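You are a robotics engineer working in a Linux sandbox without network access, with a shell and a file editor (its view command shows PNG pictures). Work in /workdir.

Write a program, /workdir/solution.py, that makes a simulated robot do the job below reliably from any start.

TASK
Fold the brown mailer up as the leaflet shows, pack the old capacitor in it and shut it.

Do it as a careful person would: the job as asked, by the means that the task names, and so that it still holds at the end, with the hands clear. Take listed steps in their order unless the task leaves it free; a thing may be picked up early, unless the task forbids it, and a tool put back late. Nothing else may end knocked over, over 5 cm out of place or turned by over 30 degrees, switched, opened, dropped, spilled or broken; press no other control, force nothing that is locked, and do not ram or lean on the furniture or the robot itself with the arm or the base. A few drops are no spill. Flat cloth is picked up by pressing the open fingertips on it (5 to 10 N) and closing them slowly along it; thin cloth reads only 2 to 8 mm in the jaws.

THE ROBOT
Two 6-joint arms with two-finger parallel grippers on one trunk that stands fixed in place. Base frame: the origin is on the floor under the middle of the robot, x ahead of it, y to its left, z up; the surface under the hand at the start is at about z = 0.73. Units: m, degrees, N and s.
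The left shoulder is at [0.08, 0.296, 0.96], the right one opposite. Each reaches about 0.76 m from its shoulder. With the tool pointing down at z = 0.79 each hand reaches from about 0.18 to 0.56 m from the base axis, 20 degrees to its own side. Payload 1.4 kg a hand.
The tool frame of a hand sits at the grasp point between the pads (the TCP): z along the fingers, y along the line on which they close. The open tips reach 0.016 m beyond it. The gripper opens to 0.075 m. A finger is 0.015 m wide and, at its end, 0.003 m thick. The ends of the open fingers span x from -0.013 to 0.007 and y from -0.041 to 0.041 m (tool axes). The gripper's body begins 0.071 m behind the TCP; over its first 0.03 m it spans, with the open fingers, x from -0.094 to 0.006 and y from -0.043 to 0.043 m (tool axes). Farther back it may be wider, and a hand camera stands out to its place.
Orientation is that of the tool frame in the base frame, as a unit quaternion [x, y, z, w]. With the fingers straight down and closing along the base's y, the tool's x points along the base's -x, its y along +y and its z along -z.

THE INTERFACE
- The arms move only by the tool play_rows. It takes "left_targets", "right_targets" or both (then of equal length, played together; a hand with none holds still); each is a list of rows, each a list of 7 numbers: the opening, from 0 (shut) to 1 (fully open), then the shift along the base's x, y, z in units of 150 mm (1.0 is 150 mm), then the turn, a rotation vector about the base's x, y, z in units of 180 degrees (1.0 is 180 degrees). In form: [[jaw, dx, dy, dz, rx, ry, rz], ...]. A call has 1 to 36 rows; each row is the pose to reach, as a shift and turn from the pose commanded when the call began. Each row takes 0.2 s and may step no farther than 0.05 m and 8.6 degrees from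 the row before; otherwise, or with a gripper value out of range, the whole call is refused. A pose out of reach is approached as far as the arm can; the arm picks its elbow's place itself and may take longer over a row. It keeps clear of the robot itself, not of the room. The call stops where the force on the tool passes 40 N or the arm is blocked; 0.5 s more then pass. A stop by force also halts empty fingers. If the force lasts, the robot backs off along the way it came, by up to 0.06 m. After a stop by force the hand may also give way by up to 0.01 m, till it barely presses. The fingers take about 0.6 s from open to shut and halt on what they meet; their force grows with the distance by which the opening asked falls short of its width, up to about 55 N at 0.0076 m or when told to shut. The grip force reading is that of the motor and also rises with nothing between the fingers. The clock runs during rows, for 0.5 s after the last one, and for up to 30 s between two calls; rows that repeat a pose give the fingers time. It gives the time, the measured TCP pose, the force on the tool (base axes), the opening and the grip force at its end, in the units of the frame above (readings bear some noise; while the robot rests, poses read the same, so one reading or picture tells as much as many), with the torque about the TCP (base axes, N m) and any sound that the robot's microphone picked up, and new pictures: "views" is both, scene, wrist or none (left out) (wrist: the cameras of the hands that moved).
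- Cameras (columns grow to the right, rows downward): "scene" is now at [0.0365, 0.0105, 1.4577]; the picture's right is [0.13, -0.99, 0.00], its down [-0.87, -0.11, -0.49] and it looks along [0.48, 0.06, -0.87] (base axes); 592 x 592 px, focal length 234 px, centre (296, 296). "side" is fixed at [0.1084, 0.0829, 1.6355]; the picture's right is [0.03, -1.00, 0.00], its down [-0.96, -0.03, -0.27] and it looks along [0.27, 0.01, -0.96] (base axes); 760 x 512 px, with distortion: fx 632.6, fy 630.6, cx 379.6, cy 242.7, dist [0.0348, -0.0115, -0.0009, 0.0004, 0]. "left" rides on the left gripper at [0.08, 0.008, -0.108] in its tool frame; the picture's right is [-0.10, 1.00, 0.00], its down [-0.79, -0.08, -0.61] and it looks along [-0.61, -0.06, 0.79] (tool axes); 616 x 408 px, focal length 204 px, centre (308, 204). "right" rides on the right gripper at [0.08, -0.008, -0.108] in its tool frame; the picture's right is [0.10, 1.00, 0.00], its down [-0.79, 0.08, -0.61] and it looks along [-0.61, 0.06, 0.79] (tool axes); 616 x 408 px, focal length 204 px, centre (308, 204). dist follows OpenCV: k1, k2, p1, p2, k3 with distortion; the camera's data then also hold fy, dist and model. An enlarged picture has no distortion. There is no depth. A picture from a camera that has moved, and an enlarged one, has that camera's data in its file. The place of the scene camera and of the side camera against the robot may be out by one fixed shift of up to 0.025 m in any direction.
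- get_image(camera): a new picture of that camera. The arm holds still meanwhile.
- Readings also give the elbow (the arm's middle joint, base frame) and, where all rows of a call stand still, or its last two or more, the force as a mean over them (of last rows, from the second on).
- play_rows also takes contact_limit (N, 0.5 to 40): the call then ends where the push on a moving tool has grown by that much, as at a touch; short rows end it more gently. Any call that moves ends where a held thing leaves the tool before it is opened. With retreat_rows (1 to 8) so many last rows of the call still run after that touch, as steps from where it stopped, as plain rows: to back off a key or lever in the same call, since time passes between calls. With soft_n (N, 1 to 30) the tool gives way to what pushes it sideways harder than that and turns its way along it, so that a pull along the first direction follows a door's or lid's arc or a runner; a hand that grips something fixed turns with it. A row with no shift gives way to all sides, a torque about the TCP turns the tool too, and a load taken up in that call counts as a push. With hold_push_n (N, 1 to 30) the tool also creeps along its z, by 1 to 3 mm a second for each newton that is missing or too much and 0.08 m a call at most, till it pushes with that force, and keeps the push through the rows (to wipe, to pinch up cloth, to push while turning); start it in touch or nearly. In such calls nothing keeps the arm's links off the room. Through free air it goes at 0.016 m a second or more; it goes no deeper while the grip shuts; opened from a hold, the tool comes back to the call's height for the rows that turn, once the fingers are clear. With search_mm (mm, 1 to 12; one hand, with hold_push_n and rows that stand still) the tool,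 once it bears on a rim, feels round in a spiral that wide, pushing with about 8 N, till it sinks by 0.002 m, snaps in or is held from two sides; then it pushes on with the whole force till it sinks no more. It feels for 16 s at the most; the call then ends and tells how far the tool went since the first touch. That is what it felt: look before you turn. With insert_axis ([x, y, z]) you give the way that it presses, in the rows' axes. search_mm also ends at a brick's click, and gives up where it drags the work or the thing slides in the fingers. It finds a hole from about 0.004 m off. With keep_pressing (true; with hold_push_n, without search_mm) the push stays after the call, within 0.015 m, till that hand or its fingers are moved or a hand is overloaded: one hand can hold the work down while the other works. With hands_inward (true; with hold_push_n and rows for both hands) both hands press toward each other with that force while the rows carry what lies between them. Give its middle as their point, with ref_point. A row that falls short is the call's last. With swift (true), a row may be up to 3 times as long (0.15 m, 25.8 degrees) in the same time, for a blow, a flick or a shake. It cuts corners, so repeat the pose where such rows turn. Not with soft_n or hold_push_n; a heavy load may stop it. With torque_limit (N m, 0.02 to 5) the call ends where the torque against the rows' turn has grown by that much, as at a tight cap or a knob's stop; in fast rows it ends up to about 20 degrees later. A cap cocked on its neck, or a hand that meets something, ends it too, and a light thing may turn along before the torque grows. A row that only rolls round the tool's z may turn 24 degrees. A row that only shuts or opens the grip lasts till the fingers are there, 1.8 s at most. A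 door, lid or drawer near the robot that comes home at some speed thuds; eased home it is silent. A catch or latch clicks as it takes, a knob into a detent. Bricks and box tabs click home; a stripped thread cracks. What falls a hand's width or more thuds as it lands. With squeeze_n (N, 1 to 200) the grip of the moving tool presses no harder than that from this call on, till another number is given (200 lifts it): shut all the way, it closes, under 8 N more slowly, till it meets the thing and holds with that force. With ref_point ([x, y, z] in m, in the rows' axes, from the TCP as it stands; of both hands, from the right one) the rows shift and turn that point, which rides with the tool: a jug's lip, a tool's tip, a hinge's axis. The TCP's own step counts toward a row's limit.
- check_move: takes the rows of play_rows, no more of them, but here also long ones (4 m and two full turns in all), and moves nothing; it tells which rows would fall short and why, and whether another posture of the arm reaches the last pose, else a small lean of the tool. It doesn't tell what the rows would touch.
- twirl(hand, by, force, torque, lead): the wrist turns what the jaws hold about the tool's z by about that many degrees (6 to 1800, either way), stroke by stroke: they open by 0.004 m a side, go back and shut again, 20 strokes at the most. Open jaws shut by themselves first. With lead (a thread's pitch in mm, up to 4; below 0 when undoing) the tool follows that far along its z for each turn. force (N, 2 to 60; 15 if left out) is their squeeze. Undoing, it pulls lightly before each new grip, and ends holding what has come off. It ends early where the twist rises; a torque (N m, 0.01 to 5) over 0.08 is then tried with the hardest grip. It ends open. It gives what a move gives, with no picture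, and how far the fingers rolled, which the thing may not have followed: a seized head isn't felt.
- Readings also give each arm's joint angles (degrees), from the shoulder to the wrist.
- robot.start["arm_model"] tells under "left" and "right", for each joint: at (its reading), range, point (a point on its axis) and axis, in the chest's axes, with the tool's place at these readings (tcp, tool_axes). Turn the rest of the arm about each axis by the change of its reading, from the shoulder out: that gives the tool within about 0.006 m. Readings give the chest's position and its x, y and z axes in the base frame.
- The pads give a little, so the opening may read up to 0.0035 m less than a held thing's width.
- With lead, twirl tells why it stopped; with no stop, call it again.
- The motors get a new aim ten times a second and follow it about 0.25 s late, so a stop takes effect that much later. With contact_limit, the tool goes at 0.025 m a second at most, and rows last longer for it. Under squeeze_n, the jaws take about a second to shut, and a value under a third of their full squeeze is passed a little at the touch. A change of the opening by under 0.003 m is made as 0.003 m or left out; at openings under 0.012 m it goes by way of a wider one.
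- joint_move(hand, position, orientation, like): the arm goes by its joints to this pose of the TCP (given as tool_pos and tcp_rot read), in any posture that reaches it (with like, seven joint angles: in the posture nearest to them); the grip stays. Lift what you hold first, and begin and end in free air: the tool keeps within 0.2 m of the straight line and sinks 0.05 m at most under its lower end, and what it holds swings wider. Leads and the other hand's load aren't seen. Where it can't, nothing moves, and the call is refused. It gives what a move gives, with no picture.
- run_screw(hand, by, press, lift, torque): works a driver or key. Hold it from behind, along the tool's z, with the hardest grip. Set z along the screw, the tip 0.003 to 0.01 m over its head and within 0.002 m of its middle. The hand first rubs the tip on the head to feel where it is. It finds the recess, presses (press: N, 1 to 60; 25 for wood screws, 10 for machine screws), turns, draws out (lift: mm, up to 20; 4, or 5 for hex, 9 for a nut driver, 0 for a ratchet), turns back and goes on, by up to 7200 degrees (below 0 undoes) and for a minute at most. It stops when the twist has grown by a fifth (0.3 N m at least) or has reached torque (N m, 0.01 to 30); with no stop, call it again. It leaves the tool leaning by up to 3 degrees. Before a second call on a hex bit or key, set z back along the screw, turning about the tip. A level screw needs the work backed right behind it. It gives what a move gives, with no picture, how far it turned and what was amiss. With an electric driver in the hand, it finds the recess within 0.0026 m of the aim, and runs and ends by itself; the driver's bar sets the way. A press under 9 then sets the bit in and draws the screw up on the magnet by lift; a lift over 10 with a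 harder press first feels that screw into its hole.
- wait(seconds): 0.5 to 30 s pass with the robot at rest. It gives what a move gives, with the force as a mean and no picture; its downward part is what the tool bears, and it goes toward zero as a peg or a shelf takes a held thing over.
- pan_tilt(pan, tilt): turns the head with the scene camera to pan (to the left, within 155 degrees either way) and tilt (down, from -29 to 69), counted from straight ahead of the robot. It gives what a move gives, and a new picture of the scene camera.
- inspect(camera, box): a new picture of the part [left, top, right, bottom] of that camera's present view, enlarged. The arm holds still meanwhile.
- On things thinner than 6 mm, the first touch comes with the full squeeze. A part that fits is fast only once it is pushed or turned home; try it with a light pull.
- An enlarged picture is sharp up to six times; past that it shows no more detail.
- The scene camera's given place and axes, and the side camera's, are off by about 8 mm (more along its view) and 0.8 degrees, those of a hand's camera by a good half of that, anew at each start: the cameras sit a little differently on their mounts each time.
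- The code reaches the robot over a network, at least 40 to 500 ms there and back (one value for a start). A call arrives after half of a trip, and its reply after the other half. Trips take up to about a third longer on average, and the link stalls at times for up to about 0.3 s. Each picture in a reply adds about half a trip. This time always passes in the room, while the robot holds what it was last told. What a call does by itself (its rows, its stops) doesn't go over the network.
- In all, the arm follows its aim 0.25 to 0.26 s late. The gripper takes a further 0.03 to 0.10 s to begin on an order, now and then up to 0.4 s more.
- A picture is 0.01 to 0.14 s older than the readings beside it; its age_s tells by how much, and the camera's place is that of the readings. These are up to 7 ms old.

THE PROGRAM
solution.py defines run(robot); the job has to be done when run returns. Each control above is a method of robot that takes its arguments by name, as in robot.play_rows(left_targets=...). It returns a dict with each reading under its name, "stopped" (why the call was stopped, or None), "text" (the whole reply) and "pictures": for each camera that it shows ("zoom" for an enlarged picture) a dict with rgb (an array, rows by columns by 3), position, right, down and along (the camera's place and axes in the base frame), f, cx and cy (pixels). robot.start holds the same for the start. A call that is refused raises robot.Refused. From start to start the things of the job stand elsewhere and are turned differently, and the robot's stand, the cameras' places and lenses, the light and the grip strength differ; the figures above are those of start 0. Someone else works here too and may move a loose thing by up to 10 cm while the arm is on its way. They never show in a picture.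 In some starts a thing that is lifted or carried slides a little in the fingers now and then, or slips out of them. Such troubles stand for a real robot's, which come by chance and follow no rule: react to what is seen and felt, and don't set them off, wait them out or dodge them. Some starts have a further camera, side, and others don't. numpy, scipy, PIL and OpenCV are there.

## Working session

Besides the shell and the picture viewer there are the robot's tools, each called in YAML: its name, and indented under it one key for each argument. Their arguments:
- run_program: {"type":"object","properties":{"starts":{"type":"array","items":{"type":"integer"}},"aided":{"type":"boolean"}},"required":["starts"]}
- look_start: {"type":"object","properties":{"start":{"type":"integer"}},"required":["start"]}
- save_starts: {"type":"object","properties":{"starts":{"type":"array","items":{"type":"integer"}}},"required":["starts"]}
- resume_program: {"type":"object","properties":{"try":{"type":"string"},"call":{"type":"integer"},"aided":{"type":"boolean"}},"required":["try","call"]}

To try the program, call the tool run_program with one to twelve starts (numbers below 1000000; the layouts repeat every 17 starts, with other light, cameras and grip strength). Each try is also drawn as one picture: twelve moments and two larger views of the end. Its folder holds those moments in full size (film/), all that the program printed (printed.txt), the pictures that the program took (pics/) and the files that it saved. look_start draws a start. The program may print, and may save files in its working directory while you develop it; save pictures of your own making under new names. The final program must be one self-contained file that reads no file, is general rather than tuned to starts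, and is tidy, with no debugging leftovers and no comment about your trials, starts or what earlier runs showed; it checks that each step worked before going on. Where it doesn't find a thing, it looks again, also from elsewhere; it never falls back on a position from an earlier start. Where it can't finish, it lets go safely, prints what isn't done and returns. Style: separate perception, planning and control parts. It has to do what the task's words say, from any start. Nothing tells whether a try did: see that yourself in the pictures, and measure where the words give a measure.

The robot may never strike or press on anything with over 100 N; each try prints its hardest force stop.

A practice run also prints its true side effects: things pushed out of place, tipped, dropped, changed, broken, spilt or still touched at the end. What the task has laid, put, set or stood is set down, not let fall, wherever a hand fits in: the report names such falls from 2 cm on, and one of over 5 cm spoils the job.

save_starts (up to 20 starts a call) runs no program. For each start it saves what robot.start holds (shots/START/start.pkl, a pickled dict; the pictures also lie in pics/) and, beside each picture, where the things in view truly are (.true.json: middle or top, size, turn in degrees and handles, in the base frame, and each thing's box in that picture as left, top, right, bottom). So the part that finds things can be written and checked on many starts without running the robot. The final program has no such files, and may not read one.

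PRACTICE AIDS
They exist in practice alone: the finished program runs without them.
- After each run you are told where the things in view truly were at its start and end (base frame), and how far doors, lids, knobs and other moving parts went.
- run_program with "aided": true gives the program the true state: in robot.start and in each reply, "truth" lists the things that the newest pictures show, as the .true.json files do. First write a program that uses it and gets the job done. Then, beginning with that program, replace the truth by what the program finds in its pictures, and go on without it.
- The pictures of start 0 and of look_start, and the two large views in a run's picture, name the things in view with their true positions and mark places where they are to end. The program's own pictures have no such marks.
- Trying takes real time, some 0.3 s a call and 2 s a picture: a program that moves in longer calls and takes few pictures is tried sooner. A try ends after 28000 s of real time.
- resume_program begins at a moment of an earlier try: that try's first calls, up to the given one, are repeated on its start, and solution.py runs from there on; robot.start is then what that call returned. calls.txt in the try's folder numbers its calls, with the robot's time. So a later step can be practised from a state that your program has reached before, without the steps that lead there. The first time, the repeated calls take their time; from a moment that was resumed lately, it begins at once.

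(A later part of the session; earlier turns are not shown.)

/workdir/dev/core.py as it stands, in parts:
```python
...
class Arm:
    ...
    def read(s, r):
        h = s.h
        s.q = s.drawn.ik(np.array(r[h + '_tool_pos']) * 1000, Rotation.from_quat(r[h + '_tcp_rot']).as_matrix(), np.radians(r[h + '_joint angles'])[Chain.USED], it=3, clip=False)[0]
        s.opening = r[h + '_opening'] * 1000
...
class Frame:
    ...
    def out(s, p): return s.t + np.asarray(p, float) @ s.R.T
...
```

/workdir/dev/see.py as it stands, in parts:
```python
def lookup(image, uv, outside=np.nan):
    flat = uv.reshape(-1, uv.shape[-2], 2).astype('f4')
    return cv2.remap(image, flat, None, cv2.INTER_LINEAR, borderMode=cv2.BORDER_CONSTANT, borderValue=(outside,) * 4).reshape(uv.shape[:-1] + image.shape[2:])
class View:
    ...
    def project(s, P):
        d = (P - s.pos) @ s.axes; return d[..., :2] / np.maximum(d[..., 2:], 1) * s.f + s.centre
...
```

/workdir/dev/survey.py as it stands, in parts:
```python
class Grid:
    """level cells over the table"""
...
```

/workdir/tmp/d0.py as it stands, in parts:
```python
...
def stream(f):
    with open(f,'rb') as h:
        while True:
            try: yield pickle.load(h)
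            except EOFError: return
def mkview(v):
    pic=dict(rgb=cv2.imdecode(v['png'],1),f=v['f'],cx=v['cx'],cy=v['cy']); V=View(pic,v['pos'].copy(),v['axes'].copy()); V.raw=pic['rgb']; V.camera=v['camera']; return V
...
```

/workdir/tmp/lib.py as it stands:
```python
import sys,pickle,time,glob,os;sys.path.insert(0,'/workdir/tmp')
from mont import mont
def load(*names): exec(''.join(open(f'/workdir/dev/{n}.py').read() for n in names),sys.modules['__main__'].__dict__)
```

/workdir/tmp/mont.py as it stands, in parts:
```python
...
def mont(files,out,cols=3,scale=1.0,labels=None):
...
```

```bash
cd /workdir && cat dev/core.py dev/plan.py
```

```text
import copy, re
from collections import Counter
from itertools import permutations, product
import numpy as np, cv2
from scipy.optimize import least_squares
from scipy.spatial import cKDTree
from scipy.spatial.transform import Rotation
HANDS = ('left', 'right')
X, Y, UP = np.eye(3)
DOWN = np.diag([-1., 1, -1])
OPEN = 75.
def vec(*a): return np.array(a, float)
def sind(a): return np.sin(np.radians(a))
def cosd(a): return np.cos(np.radians(a))
def norm(v): return float(np.linalg.norm(v))
def spin(a, t):
    x, y, z = a; c, s = np.cos(t), np.sin(t); C = 1 - c
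    return np.array([[c+x*x*C, x*y*C-z*s, x*z*C+y*s], [x*y*C+z*s, c+y*y*C, y*z*C-x*s], [x*z*C-y*s, y*z*C+x*s, c+z*z*C]])
def expm(v):
    t = norm(v); return np.eye(3) if t < 1e-12 else spin(np.asarray(v) / t, t)
def logm(R):
    v = vec(R[2, 1]-R[1, 2], R[0, 2]-R[2, 0], R[1, 0]-R[0, 1]) / 2; s = norm(v); c = (np.trace(R) - 1) / 2
    if s < 1e-4 and c < 0: return Rotation.from_matrix(R).as_rotvec()
    return v if s < 1e-9 else v / s * np.arctan2(s, c)
def Rx(d): return spin(X, np.radians(d))
def Ry(d): return spin(Y, np.radians(d))
def Rz(d): return spin(UP, np.radians(d))
def cross(a, b):
    return np.stack([a[..., 1]*b[..., 2]-a[..., 2]*b[..., 1], a[..., 2]*b[..., 0]-a[..., 0]*b[..., 2], a[..., 0]*b[..., 1]-a[..., 1]*b[..., 0]], -1)
def wrap(a): return (a + 180) % 360 - 180
def camera_of(pic): return np.array(pic['position']) * 1000, np.array([pic['right'], pic['down'], pic['along']]).T
class Failed(Exception): pass
def need(ok, what):
    if not ok: raise Failed(what)
class Chain:
    USED = [0, 1, 3, 4, 5, 6]
    def __init__(s, start, h):
        m = start['arm_model'][h]; U = s.USED
        o = vec(0, 0, round(start['chest position'][2], 3))
        s.at = np.radians(m['at'])[U]; s.lim = np.radians(m['range'])[U]
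        s.pt = (np.array(m['point'])[U] + o) * 1000; s.ax = np.array(m['axis'])[U]; s.ax /= np.linalg.norm(s.ax, axis=1)[:, None]
        s.tcp = (np.array(m['tcp']) + o) * 1000
        u, _, vt = np.linalg.svd(np.array(m['tool_axes']).T); s.R = u @ vt
    def moved(s, shift, tilt):
        K = copy.copy(s); Q = expm(tilt); foot = s.pt[0]
        K.pt = foot + shift + (s.pt - foot) @ Q.T; K.tcp = foot + shift + Q @ (s.tcp - foot); K.ax = s.ax @ Q.T; K.R = Q @ s.R; return K
    def links(s, q):
        R = np.eye(3); t = np.zeros(3); P = []; A = []
        for i in range(6):
            P.append(R @ s.pt[i] + t); A.append(R @ s.ax[i])
            Ri = spin(s.ax[i], q[i] - s.at[i]); t = t + R @ (s.pt[i] - Ri @ s.pt[i]); R = R @ Ri
        return R @ s.tcp + t, R @ s.R, np.array(P), np.array(A)
    def fk(s, q): return s.links(q)[:2]
    def fk_many(s, Q):
        R = np.eye(3); t = np.zeros((3, 1))
        for i in range(6):
            Ri = Rotation.from_rotvec((Q[:, i:i + 1] - s.at[i]) * s.ax[i]).as_matrix(); t = t + R @ (s.pt[i] - Ri @ s.pt[i])[..., None]; R = R @ Ri
        return R @ s.tcp + t[..., 0], R @ s.R
    def ik(s, p, R, q, it=40, clip=True):
        q = np.array(q, float)
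        for _ in range(it):
            p1, R1, P, A = s.links(q); e = np.r_[p - p1, 200 * logm(R @ R1.T)]
            if norm(e) < 0.02: break
            J = np.vstack([cross(A, p1 - P).T, 200 * A.T])
            d = np.linalg.solve(J.T @ J + 10 * np.eye(6), J.T @ e)
            q = q + d * min(1, 0.5 / np.abs(d).max())
            if clip: q = np.clip(q, s.lim[:, 0], s.lim[:, 1])
        return q, norm(e)
class Key:
    """p: where the tool point `at` (x, side, z) is to be; side -1/+1 is a finger's inner face, 0 the middle"""
    def __init__(s, p=None, R=None, w=None, F=None, at=None, M=None, bite=0.):
        s.p = None if p is None else np.asarray(p, float); s.R = R; s.w = w; s.F = None if F is None else np.asarray(F, float); s.at = at
        s.M = None if M is None else np.asarray(M, float); s.bite = bite
    def offset(s, at=None):
        x, side, z = at or s.at; return vec(x, side * s.w / 2, z)
    def tcp(s): return s.p - s.R @ s.offset()
    def point(s, at): return s.tcp() + s.R @ s.offset(at)
TIP = (0, 0, 16)
ZERO = np.zeros(3)
def fill(start, keys, step=25, turn=6):
    out = []; a = start
    for k in keys:
        at = k.at or a.at; p0 = a.point(at)
        b = Key(p0 if k.p is None else k.p, a.R if k.R is None else k.R, a.w if k.w is None else k.w, a.F if k.F is None else k.F, at, a.M if k.M is None else k.M, k.bite)
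        v = logm(b.R @ a.R.T)
        n = int(np.ceil(max(1, norm(b.p - p0) / step, np.degrees(norm(v)) / turn, norm(b.F - a.F) / 4, abs(b.w - a.w) / (step * 2)) - 1e-6))
        for t in np.arange(1, n + 1) / n:
            out.append(Key(p0 + (b.p - p0) * t, expm(v * t) @ a.R, a.w + (b.w - a.w) * t, a.F + (b.F - a.F) * t, at, a.M + (b.M - a.M) * t, b.bite))
        a = b
    return out
class Arm:
    KP = vec(80, 80, 80, 10, 10, 10); FLEX = np.radians([.08, .08, .08, .65, .65, .65]); BIAS = np.radians([0, -.12, 0, 0, 0, 0])
    PLAY = np.radians([.17, 0, 0, 0, 0, 0])
    def __init__(s, start, h):
        s.h = h; s.drawn = Chain(start, h); s.adrift = False; s.read(start); s.jaw = min(OPEN, s.opening)
        p, R = s.drawn.fk(s.q); pos, axes = camera_of(start['pictures'][h]); s.mount = (pos - p) @ R, R.T @ axes
        s.correct(np.zeros(17)); s.reach = Reach(s); s.resync()
    def correct(s, errors):
        """take on the errors of the joints' zeros (6), the foot's place (3) and tilt (2), the camera's place (3) and turn (3)"""
        s.off = np.radians(errors[:6]); s.K = s.drawn.moved(errors[6:9], np.radians([*errors[9:11], 0]))
        s.eye = s.mount[0] + errors[11:14]; s.eye_axes = expm(np.radians(errors[14:])) @ s.mount[1]
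    def read(s, r):
        h = s.h
        s.q = s.drawn.ik(np.array(r[h + '_tool_pos']) * 1000, Rotation.from_quat(r[h + '_tcp_rot']).as_matrix(), np.radians(r[h + '_joint angles'])[Chain.USED], it=3, clip=False)[0]
        s.opening = r[h + '_opening'] * 1000
    def joints_of(s, pic):
        """the joints' readings when a picture was taken, less their play"""
        pos, axes = camera_of(pic); R = axes @ s.mount[1].T
        return s.drawn.ik(pos - R @ s.mount[0], R, s.q, clip=False)[0] - s.PLAY * s.slip
    def camera(s, q):
        p, R = s.K.fk(q + s.off); return p + R @ s.eye, R @ s.eye_axes
    def resync(s):
        s.qc = s.q.copy(); s.goal = s.q + s.off; s.slip = np.zeros(6); p, R = s.K.fk(s.goal); s.key = Key(p, R, s.jaw, ZERO, (0, 0, 0), ZERO)
    def inward(s, p):
        d = (s.K.pt[0] - p) * vec(1, 1, 0); return .7 * (d / norm(d) + UP)
    def lead(s, r):
        """how far the joints' aim lies ahead of them, told by the motors' force reading"""
        p, R, P, A = s.K.links(s.q)
        return -(cross(A, p - P) @ r[s.h + '_wrist_force'] / 1000 + A @ r[s.h + '_ft_torque']) / s.KP
    def torque(s): return s.KP * (s.qc - s.q - s.BIAS)
    def joints(s): return s.q + s.off - s.FLEX * s.torque() - s.PLAY * np.tanh(s.torque() / .2)
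    def now(s):
        p, R = s.K.fk(s.joints()); return Key(p, R, s.opening, ZERO, (0, 0, 0), ZERO)
    def band(s, p):
        return np.radians([.3, .6 + 3e-3 * (np.hypot(*(p - s.K.pt[0])[:2]) - 330), .55, .45, .5, .5])
    def force(s, at=TIP):
        p, R, P, A = s.K.links(s.joints()); wt = 1 / (s.band(p) * s.KP)
        return np.linalg.lstsq(cross(A, s.now().point(at) - P) / 1000 * wt[:, None], s.torque() * wt, rcond=None)[0]
    def commands(s, rows):
        out = []; q = s.goal; slip = s.slip
        for k in rows:
            q1, e = s.K.ik(k.tcp(), k.R, q, clip=False)
            dq = q1 - q; slip = slip + (np.sign(dq) - slip) * np.minimum(1, abs(dq) / np.radians(0.15)); q = q1
            p, R, P, A = s.K.links(q); tau = (cross(A, k.p - P) @ k.F + (0 if k.M is None else A @ k.M)) / 1000
            give = tau * (1 / s.KP + s.FLEX); tau = tau / max(1, norm(give @ cross(A, k.p - P)) / 188, np.degrees(abs(give).max()) / 24)
            lead = s.band(p) * slip + tau / s.KP; qc = q - s.off + s.BIAS + lead + tau * s.FLEX + s.PLAY * np.tanh(lead * s.KP / .2)
            if e > 1 or (qc < s.K.lim[:, 0]).any() or (qc > s.K.lim[:, 1]).any(): raise Failed(f'the {s.h} hand cannot reach {k.p.round()}')
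            out.append((qc, q, slip, k))
        return out
class Frame:
    def __init__(s, t=ZERO, yaw=0.): s.t = np.asarray(t, float); s.yaw = yaw; s.R = Rz(yaw)
    def out(s, p): return s.t + np.asarray(p, float) @ s.R.T
    def into(s, p): return (np.asarray(p, float) - s.t) @ s.R
    def inverse(s): return Frame(s.into(ZERO), -s.yaw)
    def key(s, k):
        f = lambda v: None if v is None else s.R @ v
        return Key(None if k.p is None else s.out(k.p), f(k.R), k.w, f(k.F), k.at, f(k.M), k.bite)
class Bot:
    """the robot's two arms; keys are given in the mailer's frame f"""
    def __init__(s, robot):
        s.r = robot; s.last = {}; s.A = {h: Arm(robot.start, h) for h in HANDS}; s.f = Frame(); s.pics = {}; s.note(robot.start)
        s.angles = dict.fromkeys(CREASES, 0.); s.loose = set(); s.can = None; s.packed = False; s.room = Room(); s.lookouts = {}; s.head = s.stations = None; s.busy = 'right'; s.held = None; s.mishaps = []
    def note(s, r):
        s.last = {**s.last, **r}; s.pics.update(r.get('pictures') or {})
        if 'left_joint angles' in r:
            for a in s.A.values(): a.read(r)
        return r
    def call(s, tool, **args):
        try: return s.note(getattr(s.r, tool)(**args))
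        except s.r.Refused as why: raise Failed(f'{tool} was refused: {why}')
    def jm(s, h, p, R):
        """move by the joints, which also tells the arm's aim anew"""
        a = s.A[h]; q, _ = a.K.ik(np.asarray(p, float), R, a.goal); pc, Rc = a.drawn.fk(q - a.off)
        r = s.call('joint_move', hand=h, position=(pc / 1000).tolist(), orientation=Rotation.from_matrix(Rc).as_quat().tolist(), like=np.insert(np.degrees(q - a.off), 2, 0).tolist())
        a.adrift = False; a.qc = q - a.off; a.slip = np.tanh((a.qc - a.q) * a.KP / .2); a.goal = q; a.key = Key(p, R, a.jaw, ZERO, (0, 0, 0), ZERO)
        if r['stopped']: s.regain(); raise Failed(r['stopped'])
    def regain(s):
        """a stop halts both arms: learn where their aims have been left"""
        r = s.call('wait', seconds=.5)
        for a in s.A.values(): a.resync(); a.qc = a.q + a.lead(r); a.adrift = True
    def send(s, C, **kw):
        n = max(map(len, C.values())); todo = [{h: v[min(i, len(v) - 1)] for h, v in C.items()} for i in range(n)]; heard = ''
        for _ in range(n + 20):
            if not todo: break
            prev = {h: s.A[h].qc for h in C}; batch = []
            while todo and len(batch) < 36:
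                row = todo[0]; big = 0
                for h in C:
                    (p0, R0), (p1, R1) = s.A[h].drawn.fk(prev[h]), s.A[h].drawn.fk(row[h][0])
                    big = max(big, norm(p1 - p0) / 48, np.degrees(norm(logm(R1 @ R0.T))) / 8.3)
                if big > 1: row = {h: (prev[h] + (row[h][0] - prev[h]) / np.ceil(big * 1.1),) + row[h][1:] for h in C}
                else: todo.pop(0)
                batch.append(row); prev = {h: row[h][0] for h in C}
            args = {}
            for h in C:
                a = s.A[h]; p0, R0 = a.drawn.fk(a.qc); args[h + '_targets'] = rows = []
                for row in batch:
                    p, R = a.drawn.fk(row[h][0]); k = row[h][3]
                    rows.append([float(np.clip((k.w - k.bite) / OPEN, 0, 1))] + np.r_[(p - p0) / 150, logm(R @ R0.T) / np.pi].tolist())
            r = s.call('play_rows', **args, **kw); heard += r['text']; done = len(batch)
            if r['stopped'] and (m := re.search(r'row (\d+)', r['stopped'])): done = int(m.group(1))
            for h in C:
                a = s.A[h]; a.qc, a.goal, a.slip, a.key = batch[done - 1][h]; a.jaw = a.key.w
            if r['stopped'] and 'left the tool' in r['stopped']:
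                C = {h: (a.qc, a.goal, a.slip, a.key) for h, a in s.A.items()}; todo = [{**C, **row} for row in batch[done - 1:] + todo]; s.regain(); debug('   (left the tool)')
            elif r['stopped'] or 'out of reach' in r['text']:
                s.regain(); raise Failed(r['stopped'] or re.search('.*out of reach.*', r['text'])[0])
        return heard
    def settle(s, h, tol=1.2, tries=2, gain=.9):
        """make up for what the arm falls short of its last key"""
        a = s.A[h]
        for _ in range(tries):
            if norm(a.now().point(a.key.at) - a.key.p) < tol: break
            step = gain * (a.goal - a.joints()); s.send({h: [(a.qc + step, a.goal, a.slip, a.key)] * 2})
    def plan(s, h, keys, step=25, turn=6): return s.A[h].commands(fill(s.A[h].key, [s.f.key(k) for k in keys], step, turn))
    def go(s, h, *keys, step=25, turn=6, **kw): return s.send({h: s.plan(h, keys, step, turn)}, **kw)
    def tip(s, h, at=TIP): return s.f.into(s.A[h].now().point(at))
    def axes(s, h): return s.f.R.T @ s.A[h].now().R
def grip(head, lean=0., beta=0., flip=1):
    """jaws close along `head`; lean>0: the hand's top goes toward `head`; beta tilts it along the hinge"""
    return Rz(head) @ Ry(lean) @ Rx(beta) @ DOWN @ Rz(90 * flip)
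def loaded(reach, keys, frame):
    """joint margin and arm balls for keys, with the command's lead under the key's force"""
    p, R = poses(keys, frame); q, m, C = reach.solve(p, R)
    F = np.array([ZERO if k.F is None else k.F for k in keys]) @ frame.R.T
    if F.any():
        J = reach.jacobian(q, p, R, frame.out(np.array([k.p for k in keys]))); lead = (J * F[:, None]).sum(2) / 1000 * (1 / Arm.KP + Arm.FLEX)
        qc = q + np.degrees(lead); m = np.minimum(m, np.minimum(qc - reach.lim[:, 0], reach.lim[:, 1] - qc).min(1) + 1)
        m = np.min([m, (215 - np.linalg.norm((J * lead[..., None]).sum(1), axis=1)) / 4, (25 - np.degrees(abs(lead)).max(1)) * 2,
                    (q[:, 2] - np.degrees(reach.bend) - 25 - np.linalg.norm(F, axis=1)) / 2], 0)
    return q, m, C
CAN = np.array([(x, y, z) for x in np.linspace(-56, 56, 9) for y, z in ((-26, 8), (-24, 28), (0, 32), (24, 28), (26, 8))])
def clutter(B):
    """points on the capacitor, while it lies about"""
    return B.can.out(CAN) if B.can else np.zeros((0, 3))
def rate(B, h, keys, frame, cloud=None, tip=-100, things=None):
    """least margin along the keys (degrees, or mm scaled alike)"""
    q, m, C = loaded(B.A[h].reach, keys, frame); table, body = room_gap(B.room, C); least = min(m.min(), table.min(), (body.min() - 38) / 2)
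    if least < -5: return least
    p, R = poses(keys, frame); w = np.array([k.w for k in keys])[:, None]
    if things is not None and len(things): least = min(least, hand_gap((things - p[:, None]) @ R, w).min() - 6)
    if cloud is None: return least
    cloud = frame.out(cloud); arm = np.linalg.norm(C[:, -6:, None] - cloud[::4], axis=-1).min(2) - RADII[-6:]
    tall = .15 * np.maximum(0, cloud[:, 2] - TABLE - 58)
    return min(least, (hand_gap((cloud - p[:, None]) @ R, w, tip) - tall).min() * 1.5, arm.min() / 2)
def free_key(p, R, w): return Key(p, R, w, ZERO, (0, 0, 0), ZERO)
SIDES = {'left': 1, 'right': -1}
ASIDE = {'left': free_key(vec(260, 470, 1000), Ry(-10) @ Rx(8) @ DOWN, 14.), 'right': free_key(vec(275, -330, 1020), Ry(-14) @ DOWN @ Rz(15), 14.)}
def joint_line(K, way, step):
    """joint positions along a list of corners, at most about `step` degrees apart"""
    Q = [way[0]]
    for a, b in zip(way, way[1:]):
        (p0, R0), (p1, R1) = K.fk(a), K.fk(b)
        n = int(max(np.degrees(abs(b - a)).max(), norm(p1 - p0) / 6, np.degrees(norm(logm(R1 @ R0.T)))) / step) + 1
        Q += [a + (b - a) * t for t in np.arange(1, n + 1) / n]
    return np.array(Q)
def arm_balls(a):
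    p, R = a.K.fk(a.goal); return a.reach.solve(p[None], R[None])[2]
def clearances(B, h, Q, w, cloud):
    p, R = B.A[h].K.fk_many(Q); _, m, C = B.A[h].reach.solve(p, R); table, body = room_gap(B.room, C)
    if B.held is not None and h == 'right':
        load = p[:, None] + B.held @ R.transpose(0, 2, 1); table = np.min([table, load[..., 2].min(1) - TABLE + 8, cKDTree(cloud).query(load)[0].min(1) - 4, B.room.gap(load).min(1) + 10], 0)
    return np.min([table, body - 26, 2 * m + 20, p[:, 2] - 16 - w / 2 * abs(R[:, 2, 1]) - TABLE, arms_gap(C, arm_balls(B.A[HANDS[h == 'left']])) - 12,
            hand_gap((cloud - p[:, None]) @ R, w).min(1), (np.linalg.norm(C[:, -6:, None] - cloud[::5], axis=-1).min(2) - RADII[-6:]).min(1)], 0)
def route(B, h, key):
    """rows that take a hand through free air to a key given in the base frame"""
    a = B.A[h]; cloud = np.vstack([B.f.out(box_cloud(B.angles))[::2], clutter(B)]); w = max(a.opening, key.w)
    def joints(p, R, least=3):
        q, m, _ = a.reach.solve(p[None], R[None]); return [np.radians(q[0])] if m[0] > least else None
    def detours(p, R): return [[]] + [q for d in (60, 130) for v in (UP, -R[:, 2], a.inward(p), .7 * (UP - X)) if (q := joints(p + d * v, R))]
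    end = joints(key.tcp(), key.R, -6); need(end, f'the {h} hand cannot reach {key.p.round()}'); end = [a.K.ik(key.tcp(), key.R, end[0], clip=False)[0]]
    ways = [[a.goal] + u + m + v + end for u in detours(*a.K.fk(a.goal)) for v in detours(key.tcp(), key.R) for m in ([], joints(vec(330, 260 * SIDES[h], 970), Ry(-10) @ DOWN) or [])]
    ways.sort(key=lambda way: abs(np.diff(way, axis=0)).max(1).sum() + .05 * len(way)); best = None
    for way in ways:
        Q = joint_line(a.K, way, 4); g = clearances(B, h, Q, w, cloud); n = np.arange(len(Q))
        lack = (np.minimum(25, np.minimum(g[0] + 3 * n, g[-1] + 3 * n[::-1])) - g).max()
        if best is None or lack < best[0] - 1: best = lack, way
        if lack < 2: break
    if best[0] > 10: debug('  tight route', h, round(best[0]))
    p, R = a.K.fk_many(joint_line(a.K, best[1], 7 if best[0] < 6 and B.held is None else 4)[1:])
    return [Key(free_key(u, V, key.w).point(key.at), V, key.w, key.F, key.at, ZERO) for u, V in zip(p, R)]
def move(B, h, key):
    """take a hand through free air to a key given in the base frame"""
    a = B.A[h]
    if a.adrift: B.jm(h, a.key.tcp(), a.key.R)
    if norm(a.key.tcp() - key.tcp()) + 100 * norm(a.key.R - key.R) + abs(a.key.w - key.w) > 1: B.send({h: a.commands(route(B, h, key))})
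def travel(B, h, key): move(B, h, B.f.key(key))
def behind_hand(eye, P, w):
    """whether the hand hides points (tool frame) from its camera at eye"""
    d = P - eye; t = (6 - eye[0]) / np.minimum(d[..., 0], -1e-6); y, z = abs(eye[1] + t * d[..., 1]), eye[2] + t * d[..., 2]
    return (z < 21) & (y < w / 2 + 6 + .5 * (21 - z)) & (t < 1)
def vantages(B, h, low, high, sights):
    """hand poses between two corners (y counted to the hand's own side), with the share of the sights that its camera sees"""
    a = B.A[h]; rng = np.random.default_rng(0); n = 8000; p = rng.uniform(low, high, (n, 3)) * (1, SIDES[h], 1)
    R = (Rotation.from_rotvec(rng.uniform(-.9, .9, (n, 3)) * (1, 1, 0)) * Rotation.from_rotvec(rng.uniform(0, 2 * np.pi, (n, 1)) * UP)).as_matrix() @ DOWN
    q, m, C = a.reach.solve(p, R); table, body = room_gap(B.room, C); eyes = p + R @ a.eye - sights.mean(0)
    ok = (m > 10) & (table > 70) & (body > 45) & (eyes[:, 2] > .42 * np.linalg.norm(eyes, axis=1)); p, R, q, C = p[ok], R[ok], q[ok], C[ok]
    P = (sights - p[:, None]) @ R; d = (P - a.eye) @ a.eye_axes
    return p, R, q, C, ((abs(d[..., 0]) < 1.3 * d[..., 2]) & (abs(d[..., 1]) < .88 * d[..., 2]) & ~behind_hand(a.eye, P, 14)).mean(1)
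def calibration_poses(B, h, count):
    """poses round the work area, as unlike as can be, from which the hand's camera sees the blank"""
    p, R, q, C, seen = vantages(B, h, (260, -60, 860), (500, 300, 1000), B.f.out(box_cloud({})[::12]))
    seen[arms_gap(C, arm_balls(B.A[HANDS[h == 'left']])) < 60] = 0; good = np.flatnonzero(seen >= min(.85, np.sort(seen)[-80])); chosen = [good[np.argmax(seen[good])]]
    def apart(i, j): return np.linalg.norm((q[i][:, None] - q[j]) * (1, 1.5, 1, .7, .7, .4), axis=-1)
    while len(chosen) < count: chosen.append(good[apart(good, chosen).min(1).argmax()])
    def length(order): return abs(np.diff(q[list(order)], axis=0)).max(1).sum()
    return [free_key(p[i], R[i], 14.) for i in min(permutations(chosen), key=length)]
def lookout(B, h):
    """where a hand waits: beside the mailer, with its camera on it"""
    walls = B.angles['back'] > 45; made = B.lookouts.get(h)
    if made is None or norm(made[0] - B.f.t) > 50 or made[1] != walls:
        y = max(230, B.f.t[1] * SIDES[h] + 230); ring = np.array([(cosd(t), sind(t), 0) for t in range(0, 360, 15)])
        sights = B.f.t + np.vstack([ring * 60, ring * 170, ring * 120 + (50, 0, 190)] if walls else [ring * 120, ring * 190 + 50 * UP, ring * 250])
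        p, R, q, C, seen = vantages(B, h, (260, y, 960), (400, y + 70, 1030), sights)
        i = np.argmax(seen - abs(q[:, 5]) / 3000 - abs((p + R @ B.A[h].eye)[:, 0] - 320) / 2000); B.lookouts[h] = B.f.t, walls, free_key(p[i], R[i], 14.)
    return B.lookouts[h][2]
def home(B, *hands):
    for h in hands or HANDS: move(B, h, lookout(B, h))
def make_way(B, h, keys):
    """get the other hand out of the way of keys given in the base frame"""
    o = HANDS[h == 'left']; mine = B.A[h].reach.solve(*poses(keys, Frame()))[2]; waiting = B.A[o].reach.solve(*poses([lookout(B, o)], Frame()))[2]
    move(B, o, lookout(B, o) if arms_gap(mine, waiting).min() > 45 else ASIDE[o])
```

```bash
cd /workdir/tmp && cat > e1.py <<'E'
exec(open('d0.py').read())
ims=[];n=0
for f in sorted(glob.glob('/workdir/runs/07[67]_*/cans.pkl')):
    for d in stream(f):
        n+=1
        V=mkview(d['view']); T=Frame(*d['truth']); g=Grid((-110,-80),(110,80),1)
        P=T.out(np.stack([g.x,g.y,0*g.x+31],-1)); im=lookup(V.raw.astype('f4'),V.project(P),0).transpose(1,0,2)[::-1]
        ims.append(np.ascontiguousarray(np.clip(im[...,::-1],0,255).astype('u1')))
print(n); mont(ims,'a.png',7)
E
OMP_NUM_THREADS=1 python3 e1.py; cat mont.py
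```

```text
24
import sys,cv2,numpy as np
def mont(files,out,cols=3,scale=1.0,labels=None):
    ims=[]
    for i,f in enumerate(files):
        im=cv2.imread(f) if isinstance(f,str) else f
        im=cv2.resize(im,None,fx=scale,fy=scale,interpolation=cv2.INTER_AREA if scale<1 else cv2.INTER_CUBIC)
        lab=labels[i] if labels else (f.split('/')[-1] if isinstance(f,str) else str(i))
        cv2.putText(im,lab,(4,16),cv2.FONT_HERSHEY_SIMPLEX,0.5,(0,255,255),1)
        ims.append(im)
    h=max(i.shape[0] for i in ims);w=max(i.shape[1] for i in ims)
    rows=(len(ims)+cols-1)//cols
    M=np.zeros((h*rows,w*cols,3),np.uint8)
    for k,im in enumerate(ims):
        r,c=divmod(k,cols);M[r*h:r*h+im.shape[0],c*w:c*w+im.shape[1]]=im
    cv2.imwrite(out,M)
if __name__=='__main__':
    mont(sys.argv[4:],sys.argv[1],int(sys.argv[2]),float(sys.argv[3]))
```

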